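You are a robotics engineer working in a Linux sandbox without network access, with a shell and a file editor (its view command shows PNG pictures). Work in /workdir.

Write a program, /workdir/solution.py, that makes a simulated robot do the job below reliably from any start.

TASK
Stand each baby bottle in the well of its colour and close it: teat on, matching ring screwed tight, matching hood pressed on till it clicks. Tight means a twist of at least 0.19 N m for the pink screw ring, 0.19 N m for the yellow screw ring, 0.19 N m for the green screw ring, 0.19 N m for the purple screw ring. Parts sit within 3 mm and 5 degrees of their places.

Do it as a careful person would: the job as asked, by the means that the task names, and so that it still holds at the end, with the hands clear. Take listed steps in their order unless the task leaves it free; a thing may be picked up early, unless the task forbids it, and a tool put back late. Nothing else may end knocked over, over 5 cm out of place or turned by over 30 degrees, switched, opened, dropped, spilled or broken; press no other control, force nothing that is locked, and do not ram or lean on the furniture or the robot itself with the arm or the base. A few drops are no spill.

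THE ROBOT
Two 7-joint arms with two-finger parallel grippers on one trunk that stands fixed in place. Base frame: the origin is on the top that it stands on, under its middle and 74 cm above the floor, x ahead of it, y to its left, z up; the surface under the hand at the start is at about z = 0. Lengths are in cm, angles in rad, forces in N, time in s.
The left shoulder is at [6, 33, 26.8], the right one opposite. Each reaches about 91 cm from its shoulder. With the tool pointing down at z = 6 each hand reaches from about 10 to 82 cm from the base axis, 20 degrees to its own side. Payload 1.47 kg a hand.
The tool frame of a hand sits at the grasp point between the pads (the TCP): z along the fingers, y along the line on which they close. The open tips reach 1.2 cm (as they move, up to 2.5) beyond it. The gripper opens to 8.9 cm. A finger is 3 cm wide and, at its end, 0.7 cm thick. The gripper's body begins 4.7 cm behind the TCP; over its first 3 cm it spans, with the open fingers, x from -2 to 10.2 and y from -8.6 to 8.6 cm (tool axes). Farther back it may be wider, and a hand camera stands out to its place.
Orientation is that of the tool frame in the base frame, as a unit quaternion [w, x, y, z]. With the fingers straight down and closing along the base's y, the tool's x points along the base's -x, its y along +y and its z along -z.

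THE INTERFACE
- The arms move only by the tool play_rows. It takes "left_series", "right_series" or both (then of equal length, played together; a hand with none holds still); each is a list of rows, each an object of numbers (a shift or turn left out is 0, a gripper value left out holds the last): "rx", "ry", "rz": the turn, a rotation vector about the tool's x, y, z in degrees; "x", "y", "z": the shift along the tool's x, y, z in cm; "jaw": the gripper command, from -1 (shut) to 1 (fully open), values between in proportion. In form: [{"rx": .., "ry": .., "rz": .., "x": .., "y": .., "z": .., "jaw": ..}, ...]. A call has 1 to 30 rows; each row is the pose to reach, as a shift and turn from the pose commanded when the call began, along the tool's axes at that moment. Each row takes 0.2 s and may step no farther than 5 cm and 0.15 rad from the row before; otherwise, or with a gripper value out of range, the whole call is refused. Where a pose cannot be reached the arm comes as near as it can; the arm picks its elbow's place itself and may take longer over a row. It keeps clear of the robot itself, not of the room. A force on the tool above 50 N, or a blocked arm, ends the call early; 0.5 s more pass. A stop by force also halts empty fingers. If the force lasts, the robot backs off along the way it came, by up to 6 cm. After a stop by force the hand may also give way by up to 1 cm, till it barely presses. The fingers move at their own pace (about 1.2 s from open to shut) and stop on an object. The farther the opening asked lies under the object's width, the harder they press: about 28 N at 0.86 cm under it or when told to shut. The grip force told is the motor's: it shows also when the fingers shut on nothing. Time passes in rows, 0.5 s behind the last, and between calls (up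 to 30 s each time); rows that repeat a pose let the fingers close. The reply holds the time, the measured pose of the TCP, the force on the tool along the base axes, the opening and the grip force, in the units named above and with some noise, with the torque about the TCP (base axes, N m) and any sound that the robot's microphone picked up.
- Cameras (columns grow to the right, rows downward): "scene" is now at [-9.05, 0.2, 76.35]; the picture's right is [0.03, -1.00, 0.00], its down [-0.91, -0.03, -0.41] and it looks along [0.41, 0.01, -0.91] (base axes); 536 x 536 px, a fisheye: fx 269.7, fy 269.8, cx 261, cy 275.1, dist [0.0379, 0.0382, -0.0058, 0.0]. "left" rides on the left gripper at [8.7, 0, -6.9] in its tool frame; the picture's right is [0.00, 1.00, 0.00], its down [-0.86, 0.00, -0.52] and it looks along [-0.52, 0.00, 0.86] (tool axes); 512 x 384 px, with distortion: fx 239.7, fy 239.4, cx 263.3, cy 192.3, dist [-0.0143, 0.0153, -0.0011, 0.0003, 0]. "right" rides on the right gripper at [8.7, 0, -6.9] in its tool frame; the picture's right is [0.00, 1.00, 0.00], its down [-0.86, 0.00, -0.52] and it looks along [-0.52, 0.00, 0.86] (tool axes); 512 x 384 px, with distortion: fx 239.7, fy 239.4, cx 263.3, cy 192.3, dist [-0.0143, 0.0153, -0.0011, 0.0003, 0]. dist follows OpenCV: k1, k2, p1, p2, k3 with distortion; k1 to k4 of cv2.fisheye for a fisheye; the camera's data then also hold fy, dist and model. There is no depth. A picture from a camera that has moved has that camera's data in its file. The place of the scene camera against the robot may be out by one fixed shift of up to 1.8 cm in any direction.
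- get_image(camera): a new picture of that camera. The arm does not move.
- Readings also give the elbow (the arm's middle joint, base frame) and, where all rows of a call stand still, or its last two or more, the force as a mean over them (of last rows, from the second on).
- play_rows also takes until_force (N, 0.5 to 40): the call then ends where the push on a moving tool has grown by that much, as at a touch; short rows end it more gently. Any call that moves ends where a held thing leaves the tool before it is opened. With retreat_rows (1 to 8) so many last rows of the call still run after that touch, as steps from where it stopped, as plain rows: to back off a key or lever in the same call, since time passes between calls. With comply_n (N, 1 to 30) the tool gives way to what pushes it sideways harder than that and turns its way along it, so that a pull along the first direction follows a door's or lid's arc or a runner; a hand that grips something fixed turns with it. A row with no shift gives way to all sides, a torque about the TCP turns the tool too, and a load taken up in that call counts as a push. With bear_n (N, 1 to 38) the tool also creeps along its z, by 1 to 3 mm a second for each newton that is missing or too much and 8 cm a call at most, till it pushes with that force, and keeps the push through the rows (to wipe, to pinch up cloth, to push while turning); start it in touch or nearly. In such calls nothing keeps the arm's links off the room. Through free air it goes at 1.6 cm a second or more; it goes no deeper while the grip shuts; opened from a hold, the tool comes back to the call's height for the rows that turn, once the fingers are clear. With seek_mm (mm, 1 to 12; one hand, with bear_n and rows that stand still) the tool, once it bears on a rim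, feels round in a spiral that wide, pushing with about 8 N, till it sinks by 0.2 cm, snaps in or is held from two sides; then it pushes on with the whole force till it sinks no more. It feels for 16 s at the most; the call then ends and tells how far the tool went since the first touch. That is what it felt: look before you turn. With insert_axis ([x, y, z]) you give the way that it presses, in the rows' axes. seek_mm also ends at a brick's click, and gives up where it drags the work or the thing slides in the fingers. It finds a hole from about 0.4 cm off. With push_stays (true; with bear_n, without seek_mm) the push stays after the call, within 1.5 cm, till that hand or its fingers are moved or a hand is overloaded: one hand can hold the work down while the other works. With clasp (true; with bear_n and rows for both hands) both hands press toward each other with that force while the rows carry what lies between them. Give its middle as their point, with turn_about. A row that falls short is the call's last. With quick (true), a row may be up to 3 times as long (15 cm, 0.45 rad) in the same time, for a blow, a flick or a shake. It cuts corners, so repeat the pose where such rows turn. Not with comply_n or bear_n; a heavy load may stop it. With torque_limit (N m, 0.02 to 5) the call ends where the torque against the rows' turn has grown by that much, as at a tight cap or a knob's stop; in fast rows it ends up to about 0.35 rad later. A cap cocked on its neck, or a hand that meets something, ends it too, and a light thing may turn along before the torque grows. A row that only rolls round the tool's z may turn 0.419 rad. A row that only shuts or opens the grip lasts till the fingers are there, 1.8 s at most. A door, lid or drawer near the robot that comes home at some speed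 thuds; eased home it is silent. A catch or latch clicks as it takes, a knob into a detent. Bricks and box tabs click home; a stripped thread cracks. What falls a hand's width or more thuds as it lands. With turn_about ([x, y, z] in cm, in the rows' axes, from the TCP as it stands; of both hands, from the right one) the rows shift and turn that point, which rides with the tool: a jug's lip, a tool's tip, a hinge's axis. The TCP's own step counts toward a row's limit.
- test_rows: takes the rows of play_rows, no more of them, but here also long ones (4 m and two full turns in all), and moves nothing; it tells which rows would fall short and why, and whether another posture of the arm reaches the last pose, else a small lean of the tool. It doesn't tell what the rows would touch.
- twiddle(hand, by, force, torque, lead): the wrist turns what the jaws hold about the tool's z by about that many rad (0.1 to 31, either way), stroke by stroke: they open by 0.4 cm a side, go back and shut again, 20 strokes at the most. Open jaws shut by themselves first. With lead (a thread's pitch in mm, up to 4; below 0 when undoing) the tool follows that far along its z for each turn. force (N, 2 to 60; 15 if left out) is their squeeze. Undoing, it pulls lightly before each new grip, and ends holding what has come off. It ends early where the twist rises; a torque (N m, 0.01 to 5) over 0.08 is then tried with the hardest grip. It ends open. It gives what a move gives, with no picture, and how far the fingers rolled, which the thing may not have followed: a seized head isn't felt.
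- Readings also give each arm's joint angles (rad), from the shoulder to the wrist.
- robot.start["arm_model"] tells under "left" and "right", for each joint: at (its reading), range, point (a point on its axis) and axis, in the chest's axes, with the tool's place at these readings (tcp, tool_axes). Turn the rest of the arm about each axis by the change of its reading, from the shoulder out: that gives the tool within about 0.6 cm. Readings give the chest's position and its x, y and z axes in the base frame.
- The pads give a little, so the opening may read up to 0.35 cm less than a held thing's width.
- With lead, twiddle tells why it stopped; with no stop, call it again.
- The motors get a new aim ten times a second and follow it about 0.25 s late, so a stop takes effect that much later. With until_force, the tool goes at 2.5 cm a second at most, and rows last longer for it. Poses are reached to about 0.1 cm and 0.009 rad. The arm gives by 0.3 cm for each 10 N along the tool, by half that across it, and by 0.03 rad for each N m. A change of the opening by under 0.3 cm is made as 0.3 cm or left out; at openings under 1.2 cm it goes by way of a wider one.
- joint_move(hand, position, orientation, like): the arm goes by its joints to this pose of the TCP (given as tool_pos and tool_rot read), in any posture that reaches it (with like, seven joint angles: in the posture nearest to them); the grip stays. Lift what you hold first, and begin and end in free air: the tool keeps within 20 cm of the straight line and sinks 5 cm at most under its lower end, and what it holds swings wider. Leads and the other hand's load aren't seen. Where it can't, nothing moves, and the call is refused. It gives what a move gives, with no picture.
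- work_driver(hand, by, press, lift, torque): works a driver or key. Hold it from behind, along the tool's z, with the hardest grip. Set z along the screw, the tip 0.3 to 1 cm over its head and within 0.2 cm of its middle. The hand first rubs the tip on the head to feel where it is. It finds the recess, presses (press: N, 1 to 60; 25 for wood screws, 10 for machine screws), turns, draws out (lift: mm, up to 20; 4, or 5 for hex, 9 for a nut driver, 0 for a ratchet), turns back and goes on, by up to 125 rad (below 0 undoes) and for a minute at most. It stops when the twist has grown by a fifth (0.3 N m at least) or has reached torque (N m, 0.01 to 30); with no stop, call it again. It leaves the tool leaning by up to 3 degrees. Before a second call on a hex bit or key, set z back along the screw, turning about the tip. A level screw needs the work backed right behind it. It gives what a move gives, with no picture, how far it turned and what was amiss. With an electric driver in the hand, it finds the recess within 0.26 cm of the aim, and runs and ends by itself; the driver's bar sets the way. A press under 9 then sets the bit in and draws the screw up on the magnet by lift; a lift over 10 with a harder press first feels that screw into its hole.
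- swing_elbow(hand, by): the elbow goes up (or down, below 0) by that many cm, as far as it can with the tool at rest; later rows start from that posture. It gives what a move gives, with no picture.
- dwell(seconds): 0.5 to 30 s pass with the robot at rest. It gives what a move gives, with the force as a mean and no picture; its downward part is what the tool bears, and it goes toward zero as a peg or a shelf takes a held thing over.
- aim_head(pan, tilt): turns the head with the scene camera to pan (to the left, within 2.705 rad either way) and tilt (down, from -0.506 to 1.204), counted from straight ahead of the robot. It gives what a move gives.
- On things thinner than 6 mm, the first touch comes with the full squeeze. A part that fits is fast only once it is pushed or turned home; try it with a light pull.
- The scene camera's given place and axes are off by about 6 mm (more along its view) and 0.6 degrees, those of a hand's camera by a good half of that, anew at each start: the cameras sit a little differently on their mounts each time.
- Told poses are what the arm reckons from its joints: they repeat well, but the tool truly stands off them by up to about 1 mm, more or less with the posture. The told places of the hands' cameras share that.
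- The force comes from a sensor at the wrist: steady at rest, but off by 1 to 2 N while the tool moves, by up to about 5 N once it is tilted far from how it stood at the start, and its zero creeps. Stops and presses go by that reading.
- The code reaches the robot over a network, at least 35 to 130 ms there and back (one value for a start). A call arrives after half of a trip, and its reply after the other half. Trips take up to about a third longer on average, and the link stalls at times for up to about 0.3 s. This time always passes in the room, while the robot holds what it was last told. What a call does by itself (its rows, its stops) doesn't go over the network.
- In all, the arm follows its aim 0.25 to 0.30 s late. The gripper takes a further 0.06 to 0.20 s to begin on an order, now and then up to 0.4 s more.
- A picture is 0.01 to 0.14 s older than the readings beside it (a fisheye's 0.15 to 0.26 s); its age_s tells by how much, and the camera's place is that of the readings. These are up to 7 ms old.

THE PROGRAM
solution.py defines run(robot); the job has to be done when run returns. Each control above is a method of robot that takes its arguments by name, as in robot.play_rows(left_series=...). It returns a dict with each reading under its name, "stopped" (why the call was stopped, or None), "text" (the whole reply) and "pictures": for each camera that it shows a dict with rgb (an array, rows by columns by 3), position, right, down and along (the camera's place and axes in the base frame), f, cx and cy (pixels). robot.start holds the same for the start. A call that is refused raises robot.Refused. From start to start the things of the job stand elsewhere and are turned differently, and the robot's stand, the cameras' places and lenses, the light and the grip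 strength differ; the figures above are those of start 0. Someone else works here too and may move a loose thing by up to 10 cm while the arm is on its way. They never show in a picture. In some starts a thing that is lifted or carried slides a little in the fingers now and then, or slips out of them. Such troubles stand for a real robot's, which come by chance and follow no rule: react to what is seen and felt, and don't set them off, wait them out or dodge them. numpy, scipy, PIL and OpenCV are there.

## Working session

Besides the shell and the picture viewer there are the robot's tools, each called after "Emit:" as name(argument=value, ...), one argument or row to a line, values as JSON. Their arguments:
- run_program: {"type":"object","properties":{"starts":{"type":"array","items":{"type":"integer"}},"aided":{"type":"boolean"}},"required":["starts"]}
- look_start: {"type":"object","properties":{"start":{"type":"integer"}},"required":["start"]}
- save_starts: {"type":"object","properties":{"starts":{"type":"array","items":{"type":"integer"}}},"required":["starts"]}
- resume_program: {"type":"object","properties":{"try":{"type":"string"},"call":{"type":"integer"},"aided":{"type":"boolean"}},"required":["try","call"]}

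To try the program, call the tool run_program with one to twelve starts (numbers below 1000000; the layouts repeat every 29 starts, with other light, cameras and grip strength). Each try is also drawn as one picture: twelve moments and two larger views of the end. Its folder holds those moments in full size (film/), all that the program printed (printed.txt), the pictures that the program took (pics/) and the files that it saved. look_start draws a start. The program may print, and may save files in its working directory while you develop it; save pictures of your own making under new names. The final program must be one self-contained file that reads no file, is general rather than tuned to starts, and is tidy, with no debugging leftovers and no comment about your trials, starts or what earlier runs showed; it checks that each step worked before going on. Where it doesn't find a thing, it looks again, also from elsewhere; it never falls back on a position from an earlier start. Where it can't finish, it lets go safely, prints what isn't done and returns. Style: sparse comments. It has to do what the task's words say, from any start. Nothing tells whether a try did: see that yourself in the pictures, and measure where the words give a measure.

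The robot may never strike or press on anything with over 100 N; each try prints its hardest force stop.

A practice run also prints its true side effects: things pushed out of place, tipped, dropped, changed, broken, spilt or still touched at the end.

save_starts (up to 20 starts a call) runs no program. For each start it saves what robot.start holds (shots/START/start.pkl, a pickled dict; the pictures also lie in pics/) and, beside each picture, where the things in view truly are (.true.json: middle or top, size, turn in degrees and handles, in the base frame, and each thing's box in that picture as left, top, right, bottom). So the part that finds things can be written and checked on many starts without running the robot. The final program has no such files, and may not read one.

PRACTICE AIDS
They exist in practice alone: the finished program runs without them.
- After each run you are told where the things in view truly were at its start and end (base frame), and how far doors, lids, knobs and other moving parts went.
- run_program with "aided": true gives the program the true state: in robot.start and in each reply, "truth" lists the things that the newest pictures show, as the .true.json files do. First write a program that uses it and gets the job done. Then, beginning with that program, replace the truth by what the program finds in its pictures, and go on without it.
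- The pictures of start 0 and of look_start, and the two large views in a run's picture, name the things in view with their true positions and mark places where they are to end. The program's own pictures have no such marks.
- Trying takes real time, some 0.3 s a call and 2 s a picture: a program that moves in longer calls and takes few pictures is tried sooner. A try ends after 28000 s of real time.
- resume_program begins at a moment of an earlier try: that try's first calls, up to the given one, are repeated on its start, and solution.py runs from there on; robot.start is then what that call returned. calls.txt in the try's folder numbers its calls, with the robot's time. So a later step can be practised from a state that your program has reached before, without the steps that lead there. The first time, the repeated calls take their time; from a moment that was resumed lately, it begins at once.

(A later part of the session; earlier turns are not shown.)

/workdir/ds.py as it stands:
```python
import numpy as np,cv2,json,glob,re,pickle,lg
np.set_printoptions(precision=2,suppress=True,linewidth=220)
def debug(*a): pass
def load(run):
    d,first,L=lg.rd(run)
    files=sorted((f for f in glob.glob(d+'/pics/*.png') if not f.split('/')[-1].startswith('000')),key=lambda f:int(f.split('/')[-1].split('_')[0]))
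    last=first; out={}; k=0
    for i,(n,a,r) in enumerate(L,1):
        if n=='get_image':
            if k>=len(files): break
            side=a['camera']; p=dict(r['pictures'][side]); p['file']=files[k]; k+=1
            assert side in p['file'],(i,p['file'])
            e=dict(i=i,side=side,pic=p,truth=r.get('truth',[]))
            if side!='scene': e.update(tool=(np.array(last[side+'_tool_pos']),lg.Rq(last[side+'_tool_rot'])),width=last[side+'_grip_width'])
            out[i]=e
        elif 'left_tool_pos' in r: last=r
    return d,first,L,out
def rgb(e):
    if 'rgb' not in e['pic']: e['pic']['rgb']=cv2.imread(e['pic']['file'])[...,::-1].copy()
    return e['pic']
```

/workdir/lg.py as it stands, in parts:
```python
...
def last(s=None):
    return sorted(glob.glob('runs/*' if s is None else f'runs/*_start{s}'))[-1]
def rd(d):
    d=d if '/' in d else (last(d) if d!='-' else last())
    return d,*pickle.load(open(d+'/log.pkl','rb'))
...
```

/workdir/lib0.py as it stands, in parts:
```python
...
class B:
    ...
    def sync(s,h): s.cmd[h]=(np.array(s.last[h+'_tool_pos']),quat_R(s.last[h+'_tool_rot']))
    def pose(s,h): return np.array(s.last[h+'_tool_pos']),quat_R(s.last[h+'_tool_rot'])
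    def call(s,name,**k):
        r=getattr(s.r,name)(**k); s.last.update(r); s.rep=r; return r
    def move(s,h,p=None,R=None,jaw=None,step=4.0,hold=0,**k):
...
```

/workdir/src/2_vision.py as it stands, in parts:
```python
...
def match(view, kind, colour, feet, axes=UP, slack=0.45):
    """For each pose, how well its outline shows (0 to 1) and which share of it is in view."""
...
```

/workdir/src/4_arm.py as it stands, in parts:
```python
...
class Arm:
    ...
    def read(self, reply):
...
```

View /workdir/v/q.png

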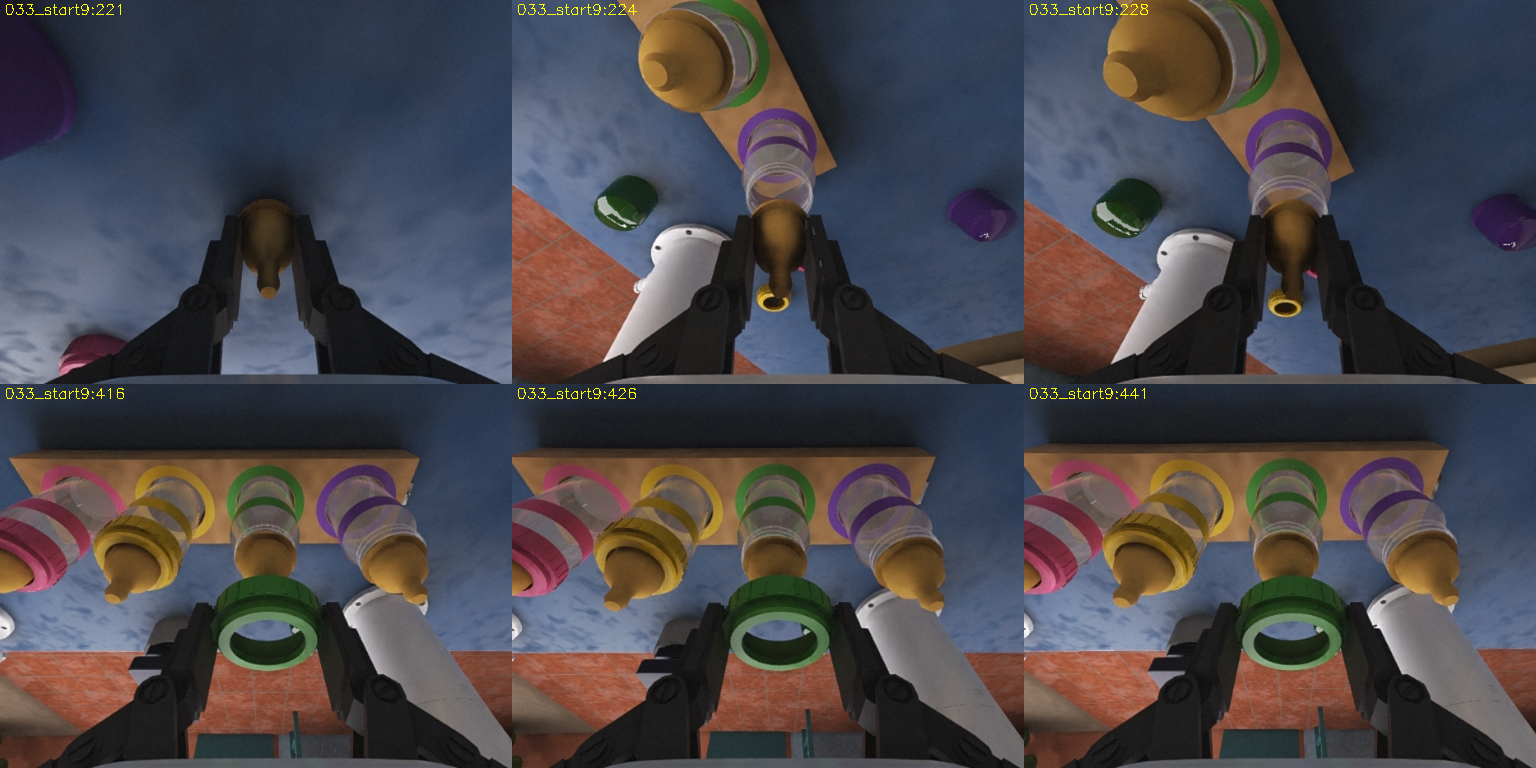

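```bash
cd /workdir && cat > q10.py <<'E'
import sys,glob,re
from lg import *
for d in sorted(sum([glob.glob('runs/'+a+'*') for a in sys.argv[2:]],[])):
    try: d,first,L=rd(d)
    except Exception: continue
    notes=open(d+'/notes.txt').read().split('\n')
    lean=None
    for x in notes:
        m=re.match(r'\[(\d+)\] pick .* lean (\S+)',x)
        if m: lean=m.group(2)
        m=re.match(r'\[(\d+)\] (put|sought) ',x)
        if not m: continue
        if m.group(2)=='put': kind=x.split(' True')[0].split(' False')[0].split()[-1]
        if kind!=sys.argv[1]: continue
        i=int(m.group(1)); n,a,r=L[i-1]; h='left' if 'left_series' in a else 'right'
        p=np.array(r[h+'_tool_pos'])
        T={t['name'].split()[-1]:np.array(t['centre']) for t in r.get('truth',[]) if np.hypot(*(np.array(t['centre'][:2])-p[:2]))<3.5}
        b=T.get('bottle',np.zeros(3))
        hi=x.split('high ')[1].split()[0] if 'high' in x else 'SEEK '+x.split('sought ')[1].split(']')[0].split()[-1]
        print(d[5:],i,'lean',lean,'w',r[h+'_grip_width'],hi,{k:(v-b)[:2].round(1).tolist() for k,v in T.items() if k!='bottle'})
E
python3 q10.py ring 033
```

```text
033_start10 219 lean 0.00 w 5.56 -0.04 {'teat': [0.0, -0.1], 'ring': [0.0, 0.0]}
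033_start10 272 lean 0.00 w 5.41 0.09 {'teat': [0.0, -0.1], 'ring': [0.0, 0.0]}
033_start10 324 lean 0.00 w 5.56 0.56 {'teat': [0.0, -0.1], 'ring': [0.1, -0.1]}
033_start10 325 lean 0.00 w 5.56 SEEK -0.02 {'teat': [0.0, -0.1], 'ring': [0.0, 0.0]}
033_start10 379 lean 16.00 w 5.36 0.50 {'teat': [-0.1, 0.0], 'ring': [0.0, 0.0]}
033_start10 380 lean 16.00 w 5.36 SEEK -0.05 {'teat': [0.0, -0.1], 'ring': [0.1, -0.1]}
033_start11 228 lean 0.00 w 5.4 0.02 {'teat': [-0.1, 0.1], 'ring': [0.0, 0.0]}
033_start11 282 lean 0.00 w 5.52 0.47 {'teat': [0.0, -0.1], 'ring': [0.0, -0.2]}
033_start11 283 lean 0.00 w 5.48 SEEK -0.1 {'teat': [0.1, -0.1], 'ring': [0.1, 0.1]}
033_start11 337 lean 0.00 w 5.56 0.01 {'teat': [0.0, -0.1], 'ring': [0.0, 0.0]}
033_start11 390 lean 0.00 w 5.48 0.00 {'teat': [0.0, 0.0], 'ring': [0.0, 0.0]}
033_start15 247 lean 0.00 w 5.52 0.04 {'teat': [-0.1, 0.1], 'ring': [0.0, 0.1]}
033_start15 301 lean 0.00 w 5.56 0.54 {'teat': [0.0, -0.1], 'ring': [-0.1, -0.2]}
033_start15 302 lean 0.00 w 5.56 SEEK -0.09 {'teat': [-0.1, 0.0], 'ring': [0.0, 0.0]}
033_start15 392 lean 0.00 w 5.36 0.58 {'teat': [-0.1, 0.1], 'ring': [0.0, 0.1]}
033_start15 393 lean 0.00 w 5.36 SEEK 0.04 {'teat': [0.0, 0.1], 'ring': [0.0, 0.0]}
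033_start15 447 lean 0.00 w 5.56 -0.02 {'teat': [0.2, 0.0], 'ring': [0.0, 0.0]}
033_start2 221 lean 0.00 w 5.44 -0.02 {'teat': [-0.1, 0.1], 'ring': [0.0, 0.0]}
033_start2 274 lean 27.00 w 5.47 0.05 {'teat': [0.0, 0.2], 'ring': [0.1, 0.1]}
033_start2 328 lean 27.00 w 5.47 0.02 {'teat': [0.0, -0.1], 'ring': [0.0, 0.0]}
033_start2 383 lean 27.00 w 5.41 0.14 {'teat': [-0.1, 0.0], 'ring': [-0.1, 0.1]}
033_start3 231 lean 0.00 w 5.52 0.03 {'teat': [-0.1, 0.0], 'ring': [0.0, 0.0]}
033_start3 283 lean 16.00 w 5.48 0.02 {'teat': [0.1, -0.1], 'ring': [0.0, -0.1]}
033_start3 336 lean 0.00 w 5.52 0.54 {'teat': [0.0, -0.1], 'ring': [-0.1, 0.0]}
033_start3 337 lean 0.00 w 5.52 SEEK -0.05 {'teat': [0.0, -0.2], 'ring': [0.0, -0.1]}
033_start3 393 lean 0.00 w 5.48 0.02 {'teat': [0.1, 0.0], 'ring': [0.0, 0.0]}
033_start5 223 lean 0.00 w 5.4 0.14 {'teat': [-0.2, -0.2], 'ring': [-0.1, -0.1]}
033_start5 276 lean 27.00 w 5.4 0.49 {'teat': [0.0, 0.0], 'ring': [-0.1, 0.0]}
033_start5 277 lean 27.00 w 5.4 SEEK 0.01 {'teat': [-0.1, 0.0], 'ring': [0.0, 0.0]}
033_start5 331 lean 8.00 w 5.4 0.07 {'teat': [0.0, 0.1], 'ring': [0.0, 0.0]}
033_start5 385 lean 27.00 w 5.48 0.52 {'teat': [0.0, 0.1], 'ring': [-0.1, 0.0]}
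033_start5 386 lean 27.00 w 5.37 SEEK -0.14 {'teat': [-0.1, 0.0], 'ring': [0.0, 0.0]}
033_start6 225 lean 0.00 w 5.42 -0.02 {'teat': [-0.1, 0.0], 'ring': [0.0, 0.0]}
033_start6 278 lean 0.00 w 5.52 0.60 {'teat': [0.0, -0.1], 'ring': [-0.1, -0.1]}
033_start6 279 lean 0.00 w 5.52 SEEK 0.52 {'teat': [0.0, -0.1], 'ring': [-0.1, -0.2]}
033_start6 283 lean 0.00 w 5.52 0.32 {'teat': [-0.1, -0.1], 'ring': [0.0, -0.1]}
033_start6 284 lean 0.00 w 5.52 SEEK -0.11 {'teat': [-0.1, -0.1], 'ring': [0.0, 0.0]}
033_start6 338 lean 8.00 w 5.52 0.58 {'teat': [-0.1, 0.0], 'ring': [-0.1, 0.0]}
033_start6 339 lean 8.00 w 5.52 SEEK -0.03 {'teat': [0.0, -0.1], 'ring': [0.0, -0.1]}
033_start6 394 lean 8.00 w 5.52 0.01 {'teat': [-0.1, 0.0], 'ring': [0.0, 0.0]}
033_start7 235 lean 0.00 w 5.45 0.54 {'teat': [-0.1, 0.1], 'ring': [-0.1, 0.0]}
033_start7 236 lean 0.00 w 5.4 SEEK -0.02 {'teat': [0.0, 0.2], 'ring': [0.0, 0.1]}
033_start7 289 lean 0.00 w 5.48 -0.05 {'teat': [0.2, 0.0], 'ring': [0.0, 0.0]}
033_start7 342 lean 0.00 w 5.4 -0.01 {'teat': [0.0, -0.1], 'ring': [0.0, 0.0]}
033_start7 394 lean 27.00 w 5.4 1.20 {'teat': [-0.1, 0.0], 'ring': [-0.2, 0.4]}
033_start7 395 lean 27.00 w 5.4 SEEK 0.72 {'teat': [0.0, -0.2], 'ring': [-0.2, 0.4]}
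033_start7 399 lean 27.00 w 5.4 1.10 {'teat': [0.0, 0.0], 'ring': [-0.3, 0.4]}
033_start7 400 lean 27.00 w 5.4 SEEK 0.34 {'teat': [-0.2, 0.1], 'ring': [-0.2, 0.1]}
033_start7 404 lean 27.00 w 5.4 0.90 {'teat': [-0.1, 0.0], 'ring': [-0.3, 0.3]}
033_start7 405 lean 27.00 w 5.4 SEEK 0.63 {'teat': [0.0, -0.1], 'ring': [-0.2, 0.2]}
033_start7 409 lean 27.00 w 5.4 0.92 {'teat': [-0.2, 0.1], 'ring': [-0.2, 0.3]}
033_start7 410 lean 27.00 w 5.4 SEEK 0.59 {'teat': [0.0, 0.0], 'ring': [-0.1, 0.1]}
033_start7 414 lean 27.00 w 5.4 1.05 {'teat': [-0.1, 0.1], 'ring': [-0.4, 0.4]}
033_start7 415 lean 27.00 w 5.4 SEEK 0.76 {'teat': [-0.1, 0.1], 'ring': [-0.4, 0.4]}
033_start7 419 lean 27.00 w 5.4 1.11 {'teat': [0.0, 0.0], 'ring': [0.3, -0.2]}
033_start7 420 lean 27.00 w 5.4 SEEK 0.57 {'teat': [0.0, 0.0], 'ring': [0.4, -0.4]}
033_start8 221 lean 0.00 w 5.43 0.54 {'teat': [-0.1, 0.0], 'ring': [0.0, -0.1]}
033_start8 222 lean 0.00 w 5.4 SEEK -0.03 {'teat': [-0.1, 0.1], 'ring': [-0.1, 0.1]}
033_start8 283 lean 0.00 w 5.43 -0.01 {'teat': [-0.1, 0.0], 'ring': [-0.1, 0.0]}
033_start8 337 lean 0.00 w 5.53 0.62 {'teat': [-0.1, 0.0], 'ring': [0.0, 0.1]}
033_start8 338 lean 0.00 w 5.53 SEEK 0.6 {'teat': [0.1, 0.0], 'ring': [0.1, 0.1]}
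033_start8 342 lean 0.00 w 5.53 -0.04 {'teat': [-0.1, -0.1], 'ring': [-0.1, 0.0]}
033_start8 396 lean 27.00 w 5.36 0.03 {'teat': [0.0, 0.2], 'ring': [0.0, 0.1]}
033_start9 307 lean 16.00 w 5.47 0.47 {'teat': [0.0, 0.1], 'ring': [0.0, 0.1]}
033_start9 308 lean 16.00 w 5.4 SEEK -0.23 {'teat': [0.0, 0.2], 'ring': [0.0, 0.1]}
033_start9 361 lean 22.00 w 5.53 0.62 {'teat': [0.1, 0.1], 'ring': [0.1, 0.0]}
033_start9 362 lean 22.00 w 5.53 SEEK 0.42 {'teat': [0.0, 0.1], 'ring': [0.2, 0.1]}
033_start9 366 lean 22.00 w 5.53 0.03 {'teat': [0.2, 0.0], 'ring': [0.1, 0.0]}
033_start9 418 lean 8.00 w 5.4 0.53 {'teat': [0.0, -0.1], 'ring': [0.1, 0.1]}
033_start9 419 lean 8.00 w 5.35 SEEK 0.53 {'teat': [0.0, -0.1], 'ring': [0.1, 0.1]}
033_start9 423 lean 8.00 w 5.35 0.56 {'teat': [-0.1, 0.0], 'ring': [-0.2, 0.1]}
033_start9 424 lean 8.00 w 5.35 SEEK 0.57 {'teat': [-0.1, -0.2], 'ring': [-0.1, -0.1]}
033_start9 428 lean 8.00 w 5.35 0.55 {'teat': [0.0, -0.1], 'ring': [0.0, -0.1]}
033_start9 429 lean 8.00 w 5.35 SEEK 0.5 {'teat': [0.0, 0.2], 'ring': [0.1, 0.0]}
033_start9 433 lean 8.00 w 5.35 0.52 {'teat': [-0.1, 0.0], 'ring': [0.0, 0.1]}
033_start9 434 lean 8.00 w 5.35 SEEK 0.49 {'teat': [0.1, -0.1], 'ring': [0.2, 0.0]}
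033_start9 438 lean 8.00 w 5.35 0.49 {'teat': [0.0, -0.1], 'ring': [-0.1, -0.1]}
033_start9 439 lean 8.00 w 5.35 SEEK 0.47 {'teat': [-0.1, 0.0], 'ring': [-0.2, -0.1]}
033_start9 443 lean 8.00 w 5.35 0.67 {'teat': [-0.1, 0.0], 'ring': [0.2, -0.1]}
033_start9 444 lean 8.00 w 5.35 SEEK 0.55 {'teat': [-0.2, 0.1], 'ring': [0.1, -0.1]}
033_start9 484 lean 0.00 w 5.53 -0.02 {'teat': [-0.1, -0.1], 'ring': [0.0, 0.0]}
033_start9 543 lean 0.00 w 5.55 0.54 {'teat': [-0.1, 0.1], 'ring': [-0.2, 0.2]}
033_start9 544 lean 0.00 w 5.55 SEEK -0.03 {'teat': [0.0, 0.1], 'ring': [0.1, 0.0]}
```

```bash
cd /workdir && python3 q10.py teat 033 | awk '$7>0.12 || $7<-0.12'; python3 q10.py hood 033 | awk '$7>0.2'; grep -h "hood touch\|hood press\|\] hood \|slid?\|MOVED\|ASIDE\|RELAY\|MISSED\|TOUCHED\|refused" runs/033*/notes.txt | cut -c1-140; python3 - <<'E'
import json,glob
t=json.load(open(sorted(glob.glob('shots/0/**/*scene*.true.json',recursive=True))[0]))
for x in (t if isinstance(t,list) else t.get('things',t))[:0]: print(x)
print(json.dumps(t)[:1500])
E
```

```text
033_start9 226 lean 0.00 w 2.65 0.46 {'teat': [0.0, -0.1]}
033_start9 230 lean 0.00 w 2.65 1.23 {'teat': [-0.2, -0.3]}
033_start9 234 lean 0.00 w 2.65 1.16 {'teat': [-0.2, -0.6]}
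033_start9 238 lean 0.00 w 2.65 1.28 {'teat': [-0.2, -0.5]}
033_start9 242 lean 0.00 w 2.65 1.12 {'teat': [-0.3, -0.7]}
033_start9 246 lean 0.00 w 2.65 1.24 {'teat': [-0.1, -0.8]}
[432] hood [25.1  13.13 12.06] False True [-0.5  1.1 17.4]
[453] hood [25.17  4.4  11.7 ] False True [-0.9 -0.9 16.3]
[475] hood [25.17 -4.23 11.88] False True [-0.1 -0.8 21.4]
[496] hood [ 25.24 -13.41  11.76] False True [-1.8 -0.9 20.4]
[130] MOVED teat
[442] hood [25.08 43.29 12.53] True True [-1.   0.5  1.5]
[462] hood [25.14 34.41 11.87] True True [-0.7  0.6 -0.5]
[483] hood [25.23 25.65 12.2 ] True True [-0.2  0.5  0.7]
[504] hood [25.27 16.52 11.96] False True [-2.4  2.  23.6]
[188] MOVED teat
[366] RELAY green ring
[500] hood [25.26 43.3  12.45] True True [-0.8 -0.2  3.3]
[521] hood [25.07 34.42 12.55] True True [-0.5 -0.2  2.1]
[542] hood [25.25 25.61 12.46] True True [-0.8  0.2  2.1]
[563] hood [25.16 16.65 12.05] True True [-0.3  0.3  1.8]
[435] hood [25.14 13.07 12.2 ] True True [0.  0.4 0.8]
[446] MOVED yellow hood
[465] hood [25.25  4.31 11.82] False True [-0.1  0.9 20.9]
[486] hood [25.08 -4.4  12.01] True True [-0.3  1.2  2.5]
[506] hood [ 25.3  -13.12  11.85] False True [-1.6 -1.1 21.4]
[50] ASIDE
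[75] ASIDE
[446] hood [25.07 13.13 11.58] False True [ 2.2  0.5 20.6]
[467] hood [25.16  4.3  11.9 ] False True [-1.3  0.5 19.8]
[489] hood [25.09 -4.35 11.77] False True [-1.5 -0.4 19.3]
[510] hood [ 25.   -13.16  12.47] True True [-0.9  0.3  0.7]
[438] hood [24.99 13.25 11.85] False True [-0.2  0.9 20.6]
[459] hood [25.09  4.31 12.02] False True [-0.8  1.1 23. ]
[481] hood [25.25 -4.2  12.02] False True [-1.4 -1.7 21.9]
[502] hood [ 25.12 -13.22  11.94] False True [-0.7 -0.9 21.5]
[281] slid? 0.55 ([24.83 14.33 16.68], [-0.03 -0.13  0.99], 0.56)
[446] hood [25.12 23.2  12.11] True True [-0.3  0.3  1.3]
[465] slid? 0.60 ([24.98 14.19 17.61], [-0.02  0.14  0.99], 0.60)
[468] hood [25.13 14.34 11.77] False True [-0.6  0.2 19.5]
[490] hood [25.32  5.43 12.  ] False True [-2.   2.4 22.3]
[512] hood [25.34 -3.47 12.04] False True [-2.2  0.3 22.4]
[154] MOVED teat
[417] slid? 0.58 ([24.42  7.57 16.66], [-0.01  0.01  1.  ], 0.92)
[575] hood [25.25 33.31 11.99] False True [-0.2 -1.  22.7]
[596] hood [25.18 24.52 11.9 ] False True [ 0.1 -1.3 22.9]
[618] hood [25.08 15.74 12.14] False True [-1.4 -1.6 24.2]
[266] MOVED yellow ring
[449] hood [25.2   3.4  12.08] False True [-1.7 -4.  24.8]
[471] hood [25.31 -5.73 12.54] True True [-0.2  0.3  3.6]
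[494] hood [ 25.22 -14.23  12.19] True True [ 0.1 -0.2 -0.7]
[515] hood [ 25.28 -23.06  12.42] True True [-0.3  0.3  1.6]
[76] RELAY yellow bottle
[149] MOVED teat
[228] slid? 0.57 ([ 25.34 -22.63  13.72], [-0.01 -0.02  1.  ], 0.76)
[250] slid? 0.48 ([40.09  1.71  3.39], [-0.04  0.23  0.97], 1.00)
[598] hood [24.99  3.48 12.08] False True [ 0.1 -0.9 20.1]
[620] hood [25.13 -5.79 12.03] False True [-1.8  0.8 23.2]
[641] hood [ 25.19 -14.25  11.74] False True [ 1.  0. 25.]
[662] hood [ 25.29 -22.89  12.04] False True [-1.3 -0.8 24.7]
{"time_s": 0.0, "things": [{"name": "pink baby bottle", "centre": [52.7, -27.6, 5.8], "size": [5.4, 5.4, 11.6], "yaw": 43.0, "tilt": 0, "foot_top_z": [0.0, 11.6], "box": [331, 187, 353, 218]}, {"name": "bottle teat", "centre": [21.4, 38.7, 2.2], "size": [4.2, 4.2, 4.3], "yaw": -135.0, "tilt": 0, "foot_top_z": [0.0, 4.3], "box": [138, 279, 149, 290]}, {"name": "yellow baby bottle", "centre": [32.6, 26.2, 5.8], "size": [5.4, 5.4, 11.6], "yaw": -28.0, "tilt": 0, "foot_top_z": [0.0, 11.6], "box": [169, 231, 193, 262]}, {"name": "bottle teat", "centre": [18.7, -21.4, 2.2], "size": [4.2, 4.2, 4.3], "yaw": -134.0, "tilt": 0, "foot_top_z": [0.0, 4.3], "box": [325, 292, 337, 305]}, {"name": "green baby bottle", "centre": [9.5, -11.4, 5.8], "size": [5.4, 5.4, 11.6], "yaw": 1.0, "tilt": 0, "foot_top_z": [0.0, 11.6], "box": [291, 309, 314, 335]}, {"name": "bottle teat", "centre": [33.0, -10.7, 2.2], "size": [4.2, 4.2, 4.3], "yaw": -52.0, "tilt": 0, "foot_top_z": [0.0, 4.3], "box": [289, 250, 302, 262]}, {"name": "purple baby bottle", "centre": [41.8, 19.4, 5.8], "size": [5.4, 5.4, 11.6], "yaw": 0.0, "tilt": 0, "foot_top_z": [0.0, 11.6], "box": [195, 207, 216, 239]}, {"name": "bottle teat", "centre": [8.3, 18.9, 2.2], "size": [4.2, 4.2, 4.3], "yaw": 135.0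, "tilt": 0, "foot_top_z": [0.0, 4.3], "box": [191, 320, 205, 335]}, {"name": "pink screw ring", "centre": [35.6, -20.5, 0.9], "size": [5.6, 5.6, 1.8], "yaw": 109.0, "tilt": 0, "foot_top_z": [0.0, 1.9], "box": [315, 243, 333, 258]}, {"nam
```

```bash
cd /workdir && cat lib0.py | head -80; python3 q10.py ring 028 029 | awk '{print $7}' | sort -n | tr '\n' ' '; cat vt.py
```

```text
import numpy as np, cv2, pickle, json
from scipy.spatial.transform import Rotation as Rot

def quat_R(q): return Rot.from_quat([q[1],q[2],q[3],q[0]]).as_matrix()
def R_quat(R):
    q=Rot.from_matrix(R).as_quat(); return [float(q[3]),float(q[0]),float(q[1]),float(q[2])]
def down(yaw,pitch=0):
    # yaw: direction of the tool's x (camera side), degrees; pitch>0 turns the fingers away from the camera side
    a=np.radians(yaw); x=np.array([np.cos(a),np.sin(a),0]); z=np.array([0,0,-1.]); R=np.c_[x,np.cross(z,x),z]
    return R@Rot.from_rotvec([0,-np.radians(pitch),0]).as_matrix()
class B:
    def __init__(s,robot):
        s.r=robot; s.last=dict(robot.start); s.cmd={}; s.n=0
        for h in('left','right'): s.sync(h)
    def sync(s,h): s.cmd[h]=(np.array(s.last[h+'_tool_pos']),quat_R(s.last[h+'_tool_rot']))
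    def pose(s,h): return np.array(s.last[h+'_tool_pos']),quat_R(s.last[h+'_tool_rot'])
    def call(s,name,**k):
        r=getattr(s.r,name)(**k); s.last.update(r); s.rep=r; return r
    def move(s,h,p=None,R=None,jaw=None,step=4.0,hold=0,**k):
        p0,R0=s.cmd[h]; p=p0 if p is None else np.array(p,float); R=R0 if R is None else R
        rv=Rot.from_matrix(R0.T@R).as_rotvec(); d=R0.T@(p-p0)
        n=max(1,int(np.ceil(max(np.linalg.norm(d)/step,np.linalg.norm(rv)/0.14))))
        rows=[]
        for i in list(range(1,n+1))+[n]*hold:
            a=d*i/n; b=np.degrees(rv)*i/n
            row=dict(x=a[0],y=a[1],z=a[2],rx=b[0],ry=b[1],rz=b[2]); row={u:float(v) for u,v in row.items()}
            if jaw is not None: row['jaw']=float(jaw)
            rows.append(row)
        r=s.call('play_rows',**{h+'_series':rows},**k)
        if r['stopped'] or k: s.sync(h)
        else: s.cmd[h]=(p,R)
        return r
    def jm(s,h,p,R,**k):
        r=s.call('joint_move',hand=h,position=[float(v) for v in p],orientation=R_quat(R),**k); s.cmd[h]=(np.array(p,float),R); return r
    def img(s,c):
        r=s.call('get_image',camera=c); return r['pictures'][c]
    def show(s,h,tag=''):
        l=s.last; print(tag,'t',l['time_s'],'p',l[h+'_tool_pos'],'q',l[h+'_tool_rot'],'F',l[h+'_ft_force'],'T',l[h+'_torque'],'w',l[h+'_grip_width'],l[h+'_grip_force'],'J',l[h+'_joint angles'],'stop',l['stopped'])
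    def extra(s):
        print('   >>',[x for x in s.rep['text'].split('\n') if not x.startswith(('left_','right_','chest','head','time_s'))])
    def truth(s,name):
        return [(t['centre'],t['yaw'],t['tilt']) for t in s.rep.get('truth',[]) if name in t['name']]
def J(w): return w/8.9*2-1
class Arm:
    def __init__(s,m,chest):
        s.at=np.array(m['at']); s.lim=np.array(m['range']); s.pt=np.array(m['point'])+chest; a=np.array(m['axis']); s.ax=a/np.linalg.norm(a,axis=1)[:,None]
        s.tcp=np.array(m['tcp'])+chest; u,_,v=np.linalg.svd(np.array(m['tool_axes']).T); s.R=u@v
    def fk(s,q):
        Rs=Rot.from_rotvec(s.ax*(np.asarray(q)-s.at)[:,None]).as_matrix(); R=np.eye(3); t=np.zeros(3); P=[];A=[]
        for i in range(7):
            P.append(R@s.pt[i]+t); A.append(R@s.ax[i]); t=t+R@(s.pt[i]-Rs[i]@s.pt[i]); R=R@Rs[i]
        return R@s.tcp+t,R@s.R,np.array(P),np.array(A)
    def ik(s,p,R,q0=None,it=100):
        if q0 is None:
            h=np.arctan2(p[1]-s.pt[0][1],p[0]-s.pt[0][0]); sg=s.ax[0][2]; y=np.arctan2(R[1,0],R[0,0])
            q0=np.array([sg*h,0,0,1.2,0,1.2,0]); 
            if sg<0 or True:
                best=None
                for q7 in np.linspace(-3,3,13):
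                    for q4 in (1.,2.):
                        q0[6]=q7; q0[3]=q4; e=Rot.from_matrix(s.fk(q0)[1].T@R).magnitude()
                        if best is None or e<best[0]: best=(e,q0.copy())
                q0=best[1]
        q=np.array(q0,float)
        for _ in range(it):
            x,Rx,P,A=s.fk(q); e=np.r_[(p-x)/30,Rot.from_matrix(R@Rx.T).as_rotvec()]
            Jm=np.r_[np.cross(A,x-P).T/30,A.T]; Jp=Jm.T@np.linalg.inv(Jm@Jm.T+1e-4*np.eye(6))
            n=np.zeros(7); n[2]=-0.3*q[2]
            d=Jp@e+(np.eye(7)-Jp@Jm)@n; d*=min(1,0.3/(np.abs(d).max()+1e-9)); q=np.clip(q+d,s.lim[:,0]+.03,s.lim[:,1]-.03)
        return q,np.linalg.norm(e)
def go(b,h,p,R):
    a=Arm(b.r.start['arm_model'][h],np.array(b.r.start['chest position'])); q,e=a.ik(np.array(p,float),R)
    assert e<0.01,(q,e)
    b.jm(h,p,R,like=[float(v) for v in q]); print('   like',q.round(2),b.last[h+'_joint angles'])
def sh(b,h,tag):
    l=b.last; print(tag,'t',l['time_s'],'p',l[h+'_tool_pos'],'F',l[h+'_ft_force'],'T',l[h+'_torque'],'w',l[h+'_grip_width'],l[h+'_grip_force'],'J',l[h+'_joint angles']); b.extra()
def tw(b,W,rad=3):
    print('      ',[(t['name'].split()[-1],t['centre'],t['yaw'],t['tilt']) for t in b.rep.get('truth',[]) if np.hypot(t['centre'][0]-W[0],t['centre'][1]-W[1])<rad])
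def sh(b,h,tag):
    l=b.last; R=quat_R(l[h+'_tool_rot']); print(tag,'t',l['time_s'],'p',l[h+'_tool_pos'],'yaw %.1f'%np.degrees(np.arctan2(R[1,0],R[0,0])),'F',l[h+'_ft_force'],'T',l[h+'_torque'],'w',l[h+'_grip_width'],l[h+'_grip_force'],'q7',l[h+'_joint angles'][6],[x[:230] for x in b.rep['text'].split('\n') if not x.startswith(('left','right','chest','head','time_s','taken'))])
-0.53 -0.14 -0.11 -0.10 -0.08 -0.06 -0.06 -0.06 -0.06 -0.04 -0.04 -0.04 -0.04 -0.04 -0.03 -0.03 -0.03 -0.03 -0.00 0.00 0.00 0.01 0.01 0.01 0.01 0.01 0.02 0.02 0.03 0.03 0.08 0.08 0.10 0.13 0.22 0.30 0.35 0.36 0.47 0.48 0.55 0.58 0.58 0.60 0.60 0.60 0.60 0.62 0.63 0.64 0.66 0.67 0.68 0.69 0.69 0.70 0.70 0.70 0.73 0.75 0.76 0.78 0.79 0.79 0.97 3.92 4.12 5.16 5.17 5.17 from ds import *
exec(open('src/1_base.py').read()+open('src/2_vision.py').read())
from mont import mont
def views_of(run):
    d,first,L,P=load(run)
    gains={}
    for s in('left','right'):
        p=dict(first['pictures'][s]); p['rgb']=cv2.imread(f'{d}/pics/000_{s}.png')[...,::-1].copy(); gains[s]=white_gains([p])
    return d,first,L,P,gains
def mk(e,gains,mount):
    return View(rgb(e),e['tool'],e['width'],gains[e['side']],mount)
def kind_of(t):
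    w=t['name'].split()
    return w[-1],(None if w[-1]=='teat' else w[0])
def foot_of(t): return np.array([*t['centre'][:2],t['foot_top_z'][0]])
def zoom(v,centre,items,half=70,k=4,gain=1.4):
    c=np.int32(v.project(np.array(centre))); x0,y0=np.clip(c-half,0,[512-2*half,384-2*half])
    im=cv2.resize(cv2.convertScaleAbs(v.picture['rgb'][y0:y0+2*half,x0:x0+2*half,::-1],alpha=gain),None,fx=k,fy=k,interpolation=cv2.INTER_CUBIC)
    for pts,col in items:
        for u in v.project(pts):
            if np.isfinite(u).all(): cv2.circle(im,tuple(int(round(a)) for a in (u-[x0,y0]+.5)*k-.5),1,col,-1)
    return im
```

```bash
cd /workdir && cat > e8.py <<'E'

def run(robot):
    b=B(robot); h='right'; rng=np.random.default_rng(1)
    p0,R=b.pose(h); off=np.array([0.17,0.02]); zin=14.56
    def T(name): return next((t for t in b.rep.get('truth',[]) if name in t['name'] and np.hypot(t['centre'][0]-25,t['centre'][1]+14.4)<2),None)
    def rows(pts,rolls=None):
        p,Rm=b.pose(h); out=[]
        for i,q in enumerate(pts):
            d=Rm.T@np.array(q,float); row=dict(x=d[0],y=d[1],z=d[2])
            if rolls is not None:
                rv=Rm.T@np.array([0,0,rolls[i]]); row.update(rx=rv[0],ry=rv[1],rz=rv[2])
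            out.append({k:float(v) for k,v in row.items()})
        return out
    def play(pts,rolls=None,**k):
        r=b.call('play_rows',right_series=rows(pts,rolls),**k); b.sync(h); return r
    def z(): return b.last[h+'_tool_pos'][2]-zin
    def lower(): 
        p,_=b.pose(h); b.move(h,[p[0],p[1],zin-0.5],None,step=0.25,until_force=4)
    wave=lambda a,n=12: a*np.sin(np.arange(1,n+1)*2*np.pi/n)
    down=lambda: (b.pose(h)[1].T@[0,0,-1.]).tolist()
    def A(): play([[0,0,0]]*6,bear_n=6,seek_mm=3,insert_axis=down())
    def B6(): play([[0,0,0]]*6,bear_n=5,seek_mm=6,insert_axis=down())
    def C(): play([[0,s,0] for s in wave(0.55,14)]+[[s,0,0] for s in wave(0.55,14)],bear_n=4)
    def D(): play([[0,0,0]]*24,wave(14,12).tolist()*2,bear_n=4)
    def E(): play([[0.5*np.sin(a*2)*np.cos(a/2),0.5*np.sin(a*2)*np.sin(a/2),0] for a in np.linspace(0,2*np.pi,30)],(-10*(1-np.cos(np.linspace(0,4*np.pi,30)))).tolist(),bear_n=4)
    S=[C,B6,D,E,A]; k=0; stats={}; direct=0; log=open('log.txt','w')
    for trial in range(75):
        p,_=b.pose(h); b.move(h,[p[0],p[1],16.0],R,step=1.0,hold=1)
        bt=T('bottle') and T('baby')
        c=np.array(T('baby')['centre'][:2]); a=rng.uniform(0,6.28); e=0.1*np.array([np.cos(a),np.sin(a)])
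        b.move(h,[*(c+off+e),15.7],R,hold=1); lower()
        if z()<0.3: direct+=1; print(trial,'direct',file=log); continue
        s=S[k%len(S)]; k+=1; z0=z(); t0=b.last['time_s']
        s(); z1=z(); F=b.last[h+'_ft_force']; st=b.last['stopped']
        if z1>0.3: lower()
        stats.setdefault(s.__name__,[]).append(int(z()<0.3))
        print(trial,s.__name__,round(z0,2),round(z1,2),round(z(),2),'t',round(b.last['time_s']-t0),F,(st or '')[:60],[(T(n)['centre'],T(n)['tilt']) for n in('baby','teat','ring') if T(n)],b.last[h+'_grip_width'],file=log,flush=True)
        if k>=45 or T('teat') is None or T('teat')['tilt']>6: break
    print('direct',direct,stats)
E
cat lib0.py e8.py > solution.py; python3 -c "import solution"
```

```text
(no output)
```

Emit:
resume_program(
  try="033_start9",
  call=418,
  aided=true,
)

```text
start 9: the program ran to its end; ended at 1020 s after 229 calls; force stops 0; side effects: mamila green ring is still touched; picture: runs/034_start9/film.png
truly, at the start (base frame, cm): pink baby bottle middle [43.2, -28.0, 5.8], turned -18.0 degrees; bottle teat middle [35.1, -0.4, 2.2], turned -101.0 degrees; yellow baby bottle middle [8.3, 7.9, 5.8], turned 47.0 degrees; bottle teat middle [43.1, -19.9, 2.2], turned -140.0 degrees; green baby bottle middle [29.1, -37.2, 5.8], turned -107.0 degrees; bottle teat middle [34.3, -54.1, 2.2], turned 126.0 degrees; purple baby bottle middle [45.3, -5.6, 5.8], turned -92.0 degrees; bottle teat middle [16.2, -4.2, 2.2], turned 14.0 degrees; pink screw ring middle [20.4, -40.3, 0.9], turned 178.0 degrees; pink bottle hood middle [37.4, 15.8, 2.3], turned 149.0 degrees; yellow bottle hood middle [41.5, 29.2, 2.3], turned -111.0 degrees; green screw ring middle [33.0, -10.4, 0.9],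 turned 84.0 degrees; green bottle hood middle [6.2, -20.7, 2.3], turned -112.0 degrees; purple screw ring middle [28.7, 31.3, 0.9], turned 80.0 degrees; purple bottle hood middle [41.9, -43.7, 2.3], turned 44.0 degrees; leaflet middle [60.5, -3.7, 13.3], turned -92.0 degrees
truly, at the end (base frame, cm): pink baby bottle middle [24.9, 3.3, 6.6], turned -108.0 degrees; bottle teat middle [25.0, 3.3, 14.1], turned 142.0 degrees; yellow baby bottle middle [25.0, -5.5, 6.6], turned -47.0 degrees; bottle teat middle [24.7, -14.7, 14.1], turned -108.0 degrees; green baby bottle middle [24.9, -14.6, 6.6], turned -52.0 degrees; bottle teat middle [24.9, -23.2, 14.1], turned -155.0 degrees; purple baby bottle middle [25.0, -23.2, 6.6], turned -99.0 degrees; bottle teat middle [24.9, -5.6, 14.1], turned -147.0 degrees; pink screw ring middle [24.9, 3.3, 12.2], turned -57.0 degrees; pink bottle hood middle [37.4, 15.8, 2.3], turned 149.0 degrees; yellow screw ring middle [25.0, -5.5, 12.1], turned -76.0 degrees; yellow bottle hood middle [41.5, 29.2, 2.3], turned -111.0 degrees; green screw ring middle [24.9, -14.7, 12.8], turned 75.0 degrees; green bottle hood middle [6.2, -20.7, 2.3], turned -112.0 degrees; purple screw ring middle [28.7, 31.3, 0.9], turned 80.0 degrees; purple bottle hood middle [41.9, -43.7, 2.3], turned 44.0 degrees
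direct 73 {'C': [0], 'B6': [0]}
```

```bash
cd /workdir; grep -v direct runs/034_start9/log.txt; head -30 runs/034_start9/calls.txt | cut -c1-200; tail -5 runs/034_start9/calls.txt | cut -c1-200
```

```text
0 C 0.69 0.69 0.69 t 7 [0.7, 1.7, 3.3]  [([25.0, -14.4, 6.6], 0), ([25.1, -14.4, 14.0], 0), ([24.8, -14.4, 13.5], 0)] 5.35
1 B6 0.52 0.49 0.48 t 18 [0.2, 0.7, 4.9]  [([24.8, -14.1, 6.7], 3), ([24.6, -13.9, 14.2], 3), ([24.7, -14.0, 13.3], 1)] 5.35
1 1.4 s play_rows
2 2.4 s play_rows
3 6.2 s joint_move
4 9.7 s joint_move
5 9.7 s get_image
6 11.7 s joint_move
7 11.7 s get_image
8 13.7 s joint_move
9 13.8 s get_image
10 16.0 s joint_move
11 18.1 s joint_move
12 18.2 s get_image
13 20.2 s joint_move
14 20.2 s get_image
15 22.2 s joint_move
16 22.2 s get_image
17 26.6 s joint_move
18 26.7 s test_rows
19 28.3 s play_rows
20 28.3 s get_image
21 28.4 s test_rows
22 31.6 s play_rows
23 31.6 s get_image
24 31.7 s test_rows
25 34.9 s play_rows
26 34.9 s get_image
27 35.0 s test_rows
28 38.2 s play_rows
29 38.2 s get_image
30 39.6 s play_rows
643 1014.1 s play_rows
644 1016.2 s play_rows
645 1017.3 s play_rows
646 1018.3 s play_rows
647 1020.3 s play_rows
```

View /workdir/runs/034_start9/film.png

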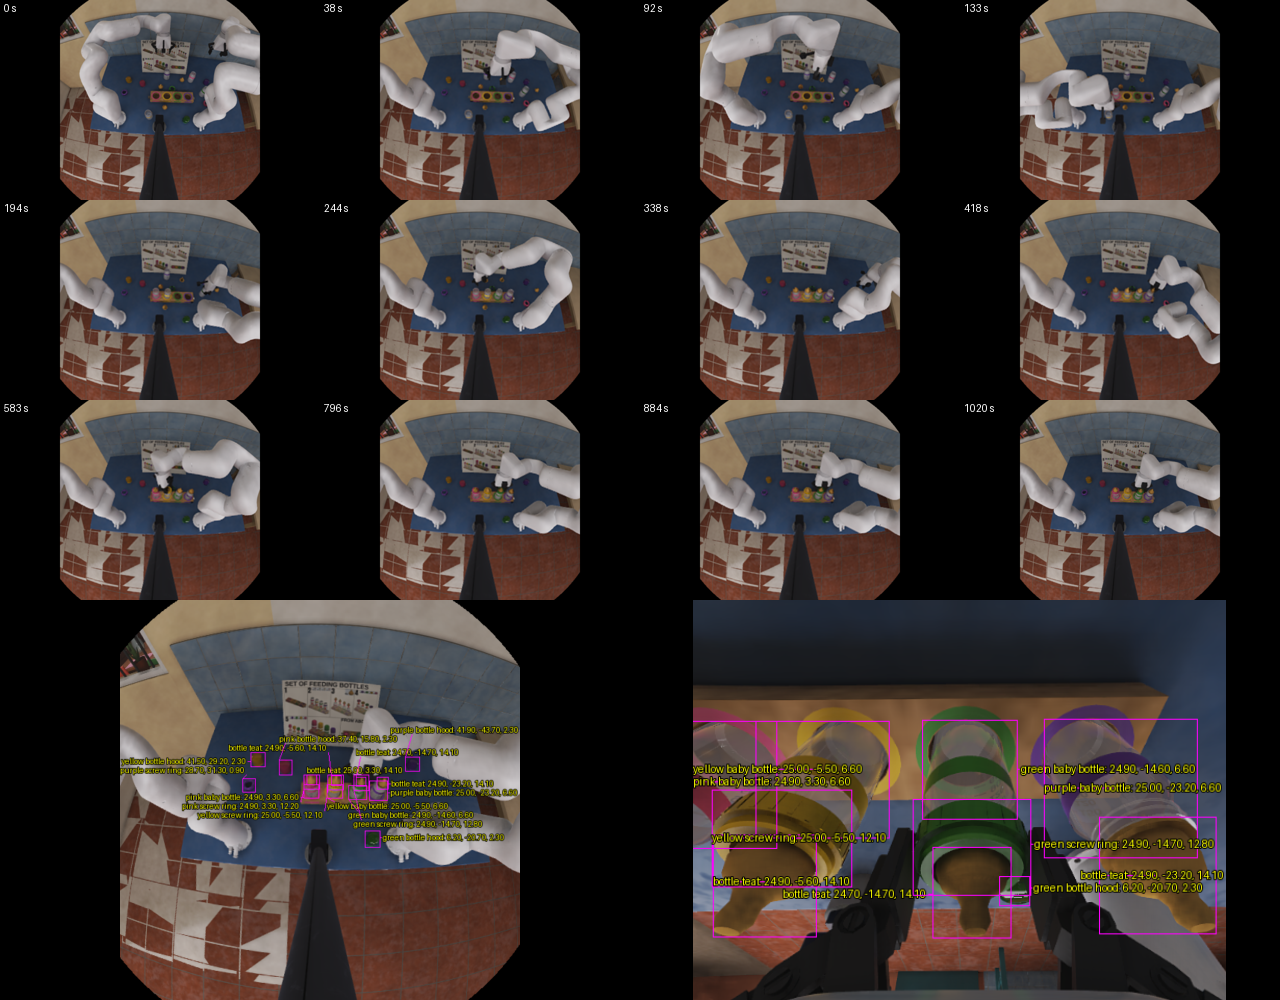

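```bash
cd /workdir && cat > e8.py <<'E'

def run(robot):
    b=B(robot); h='right'; rng=np.random.default_rng(2)
    p0,R=b.pose(h); off=np.array([0.17,0.02]); zin=14.56; floor=zin+0.2
    foot=R.T@np.array([-0.17,-0.02,11.85-zin])
    def T(name): return next((t for t in b.rep.get('truth',[]) if name in t['name'] and np.hypot(t['centre'][0]-25,t['centre'][1]+14.4)<2),None)
    def st(): return ' '.join(f"{T(n)['centre']}/{T(n)['tilt']}" for n in('baby','teat','ring') if T(n))
    def z(): return b.last[h+'_tool_pos'][2]-zin
    def FT(): return np.array(b.last[h+'_ft_force']),np.array(b.last[h+'_torque'])
    def drop(xy):
        b.move(h,[*xy,15.55],R,hold=2); F0,T0=FT()
        b.move(h,[*xy,floor],R,step=0.1,hold=2); F1,T1=FT()
        return F1-F0,T1-T0
    def up(): b.move(h,[*b.cmd[h][0][:2],15.6],R)
    log=open('log.txt','w'); np.set_printoptions(precision=2,suppress=True)
    def H(xy,F,Tq):
        for k in range(5):
            r=np.array([-Tq[1],Tq[0]])/F[2]*100+off+np.array([F[0],F[1]])/F[2]*-2.2
            xy=xy+0.09*r/np.linalg.norm(r); up(); F,Tq=drop(xy)
            print('    hop',r,'F',F,'T',Tq,round(z(),2),st(),file=log)
            if F[2]<2.5: return k+1
        return 0
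    def tilt(xy,F,Tq,deg):
        a=rng.uniform(0,6.28); d=np.array([np.cos(a),np.sin(a),0])
        Rt=Rot.from_rotvec(np.cross(d,[0,0,1.])*np.radians(deg)).as_matrix()@R
        c=np.r_[xy-off,12.4]; up()
        def at(f,Rm,**k): b.move(h,f-Rm@foot,Rm,**k); print('    tilt',FT()[0],round(z(),2),st(),file=log)
        at(c-0.15*d+[0,0,0.7],Rt); at(c-0.15*d+[0,0,0.06],Rt,step=0.15,hold=1); at(c+0.22*d+[0,0,0.06],Rt,step=0.1,hold=1)
        at(c+0.22*d-[0,0,0.35],R,step=0.1,hold=2)
        return int(z()<0.3 and FT()[0][2]<3)
    def T6(*a): return tilt(*a,6)
    S=[H,T6]; k=0; stats={}; direct=0
    b.move(h,[*p0[:2],16.0],R)
    for trial in range(70):
        b.move(h,[*b.cmd[h][0][:2],16.0],R,step=1.0,hold=1)
        c=np.array(T('baby')['centre'][:2]); a=rng.uniform(0,6.28); e=0.13*np.array([np.cos(a),np.sin(a)])
        print(trial,'before',st(),file=log)
        xy=c+off+e; F,Tq=drop(xy)
        print(trial,'first',e,'F',F,'T',Tq,round(z(),2),st(),file=log,flush=True)
        if F[2]<2.5: direct+=1; continue
        s=S[k%len(S)]; k+=1
        stats.setdefault(s.__name__,[]).append(s(xy,F,Tq))
        if k>=24 or T('teat') is None or T('teat')['tilt']>6: break
    print('direct',direct,stats)
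E
cat lib0.py e8.py > solution.py; python3 -c "import solution"
```

```text
(no output)
```

Emit:
resume_program(
  try="033_start9",
  call=418,
  aided=true,
)

```text
start 9: the program ran to its end; ended at 1144 s after 304 calls; force stops 0; side effects: mamila green ring is still touched; picture: runs/035_start9/film.png
truly, at the start (base frame, cm): pink baby bottle middle [43.2, -28.0, 5.8], turned -18.0 degrees; bottle teat middle [35.1, -0.4, 2.2], turned -101.0 degrees; yellow baby bottle middle [8.3, 7.9, 5.8], turned 47.0 degrees; bottle teat middle [43.1, -19.9, 2.2], turned -140.0 degrees; green baby bottle middle [29.1, -37.2, 5.8], turned -107.0 degrees; bottle teat middle [34.3, -54.1, 2.2], turned 126.0 degrees; purple baby bottle middle [45.3, -5.6, 5.8], turned -92.0 degrees; bottle teat middle [16.2, -4.2, 2.2], turned 14.0 degrees; pink screw ring middle [20.4, -40.3, 0.9], turned 178.0 degrees; pink bottle hood middle [37.4, 15.8, 2.3], turned 149.0 degrees; yellow bottle hood middle [41.5, 29.2, 2.3], turned -111.0 degrees; green screw ring middle [33.0, -10.4, 0.9], turned 84.0 degrees; green bottle hood middle [6.2, -20.7, 2.3], turned -112.0 degrees; purple screw ring middle [28.7, 31.3, 0.9], turned 80.0 degrees; purple bottle hood middle [41.9, -43.7, 2.3], turned 44.0 degrees; leaflet middle [60.5, -3.7, 13.3], turned -92.0 degrees
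truly, at the end (base frame, cm): pink baby bottle middle [24.9, 3.3, 6.6], turned -108.0 degrees; bottle teat middle [25.0, 3.3, 14.1], turned 142.0 degrees; yellow baby bottle middle [25.0, -5.5, 6.6], turned -47.0 degrees; bottle teat middle [24.6, -14.7, 13.9], turned -106.0 degrees; green baby bottle middle [24.8, -14.5, 6.6], turned -53.0 degrees; bottle teat middle [24.9, -23.2, 14.1], turned -155.0 degrees; purple baby bottle middle [25.0, -23.2, 6.6], turned -99.0 degrees; bottle teat middle [24.9, -5.6, 14.1], turned -147.0 degrees; pink screw ring middle [24.9, 3.3, 12.2], turned -57.0 degrees; pink bottle hood middle [37.4, 15.8, 2.3], turned 149.0 degrees; yellow screw ring middle [25.0, -5.5, 12.1], turned -76.0 degrees; yellow bottle hood middle [41.5, 29.2, 2.3], turned -111.0 degrees; green screw ring middle [24.3, -15.3, 13.5], turned 75.0 degrees; green bottle hood middle [6.2, -20.7, 2.3], turned -112.0 degrees; purple screw ring middle [28.7, 31.3, 0.9], turned 80.0 degrees; purple bottle hood middle [41.9, -43.7, 2.3], turned 44.0 degrees
direct 1 {'H': [5, 0, 3, 4, 0, 5, 4, 0, 0, 0, 0, 0], 'T6': [0, 1, 1, 0, 0, 0, 0, 0, 0, 0, 0, 0]}
```

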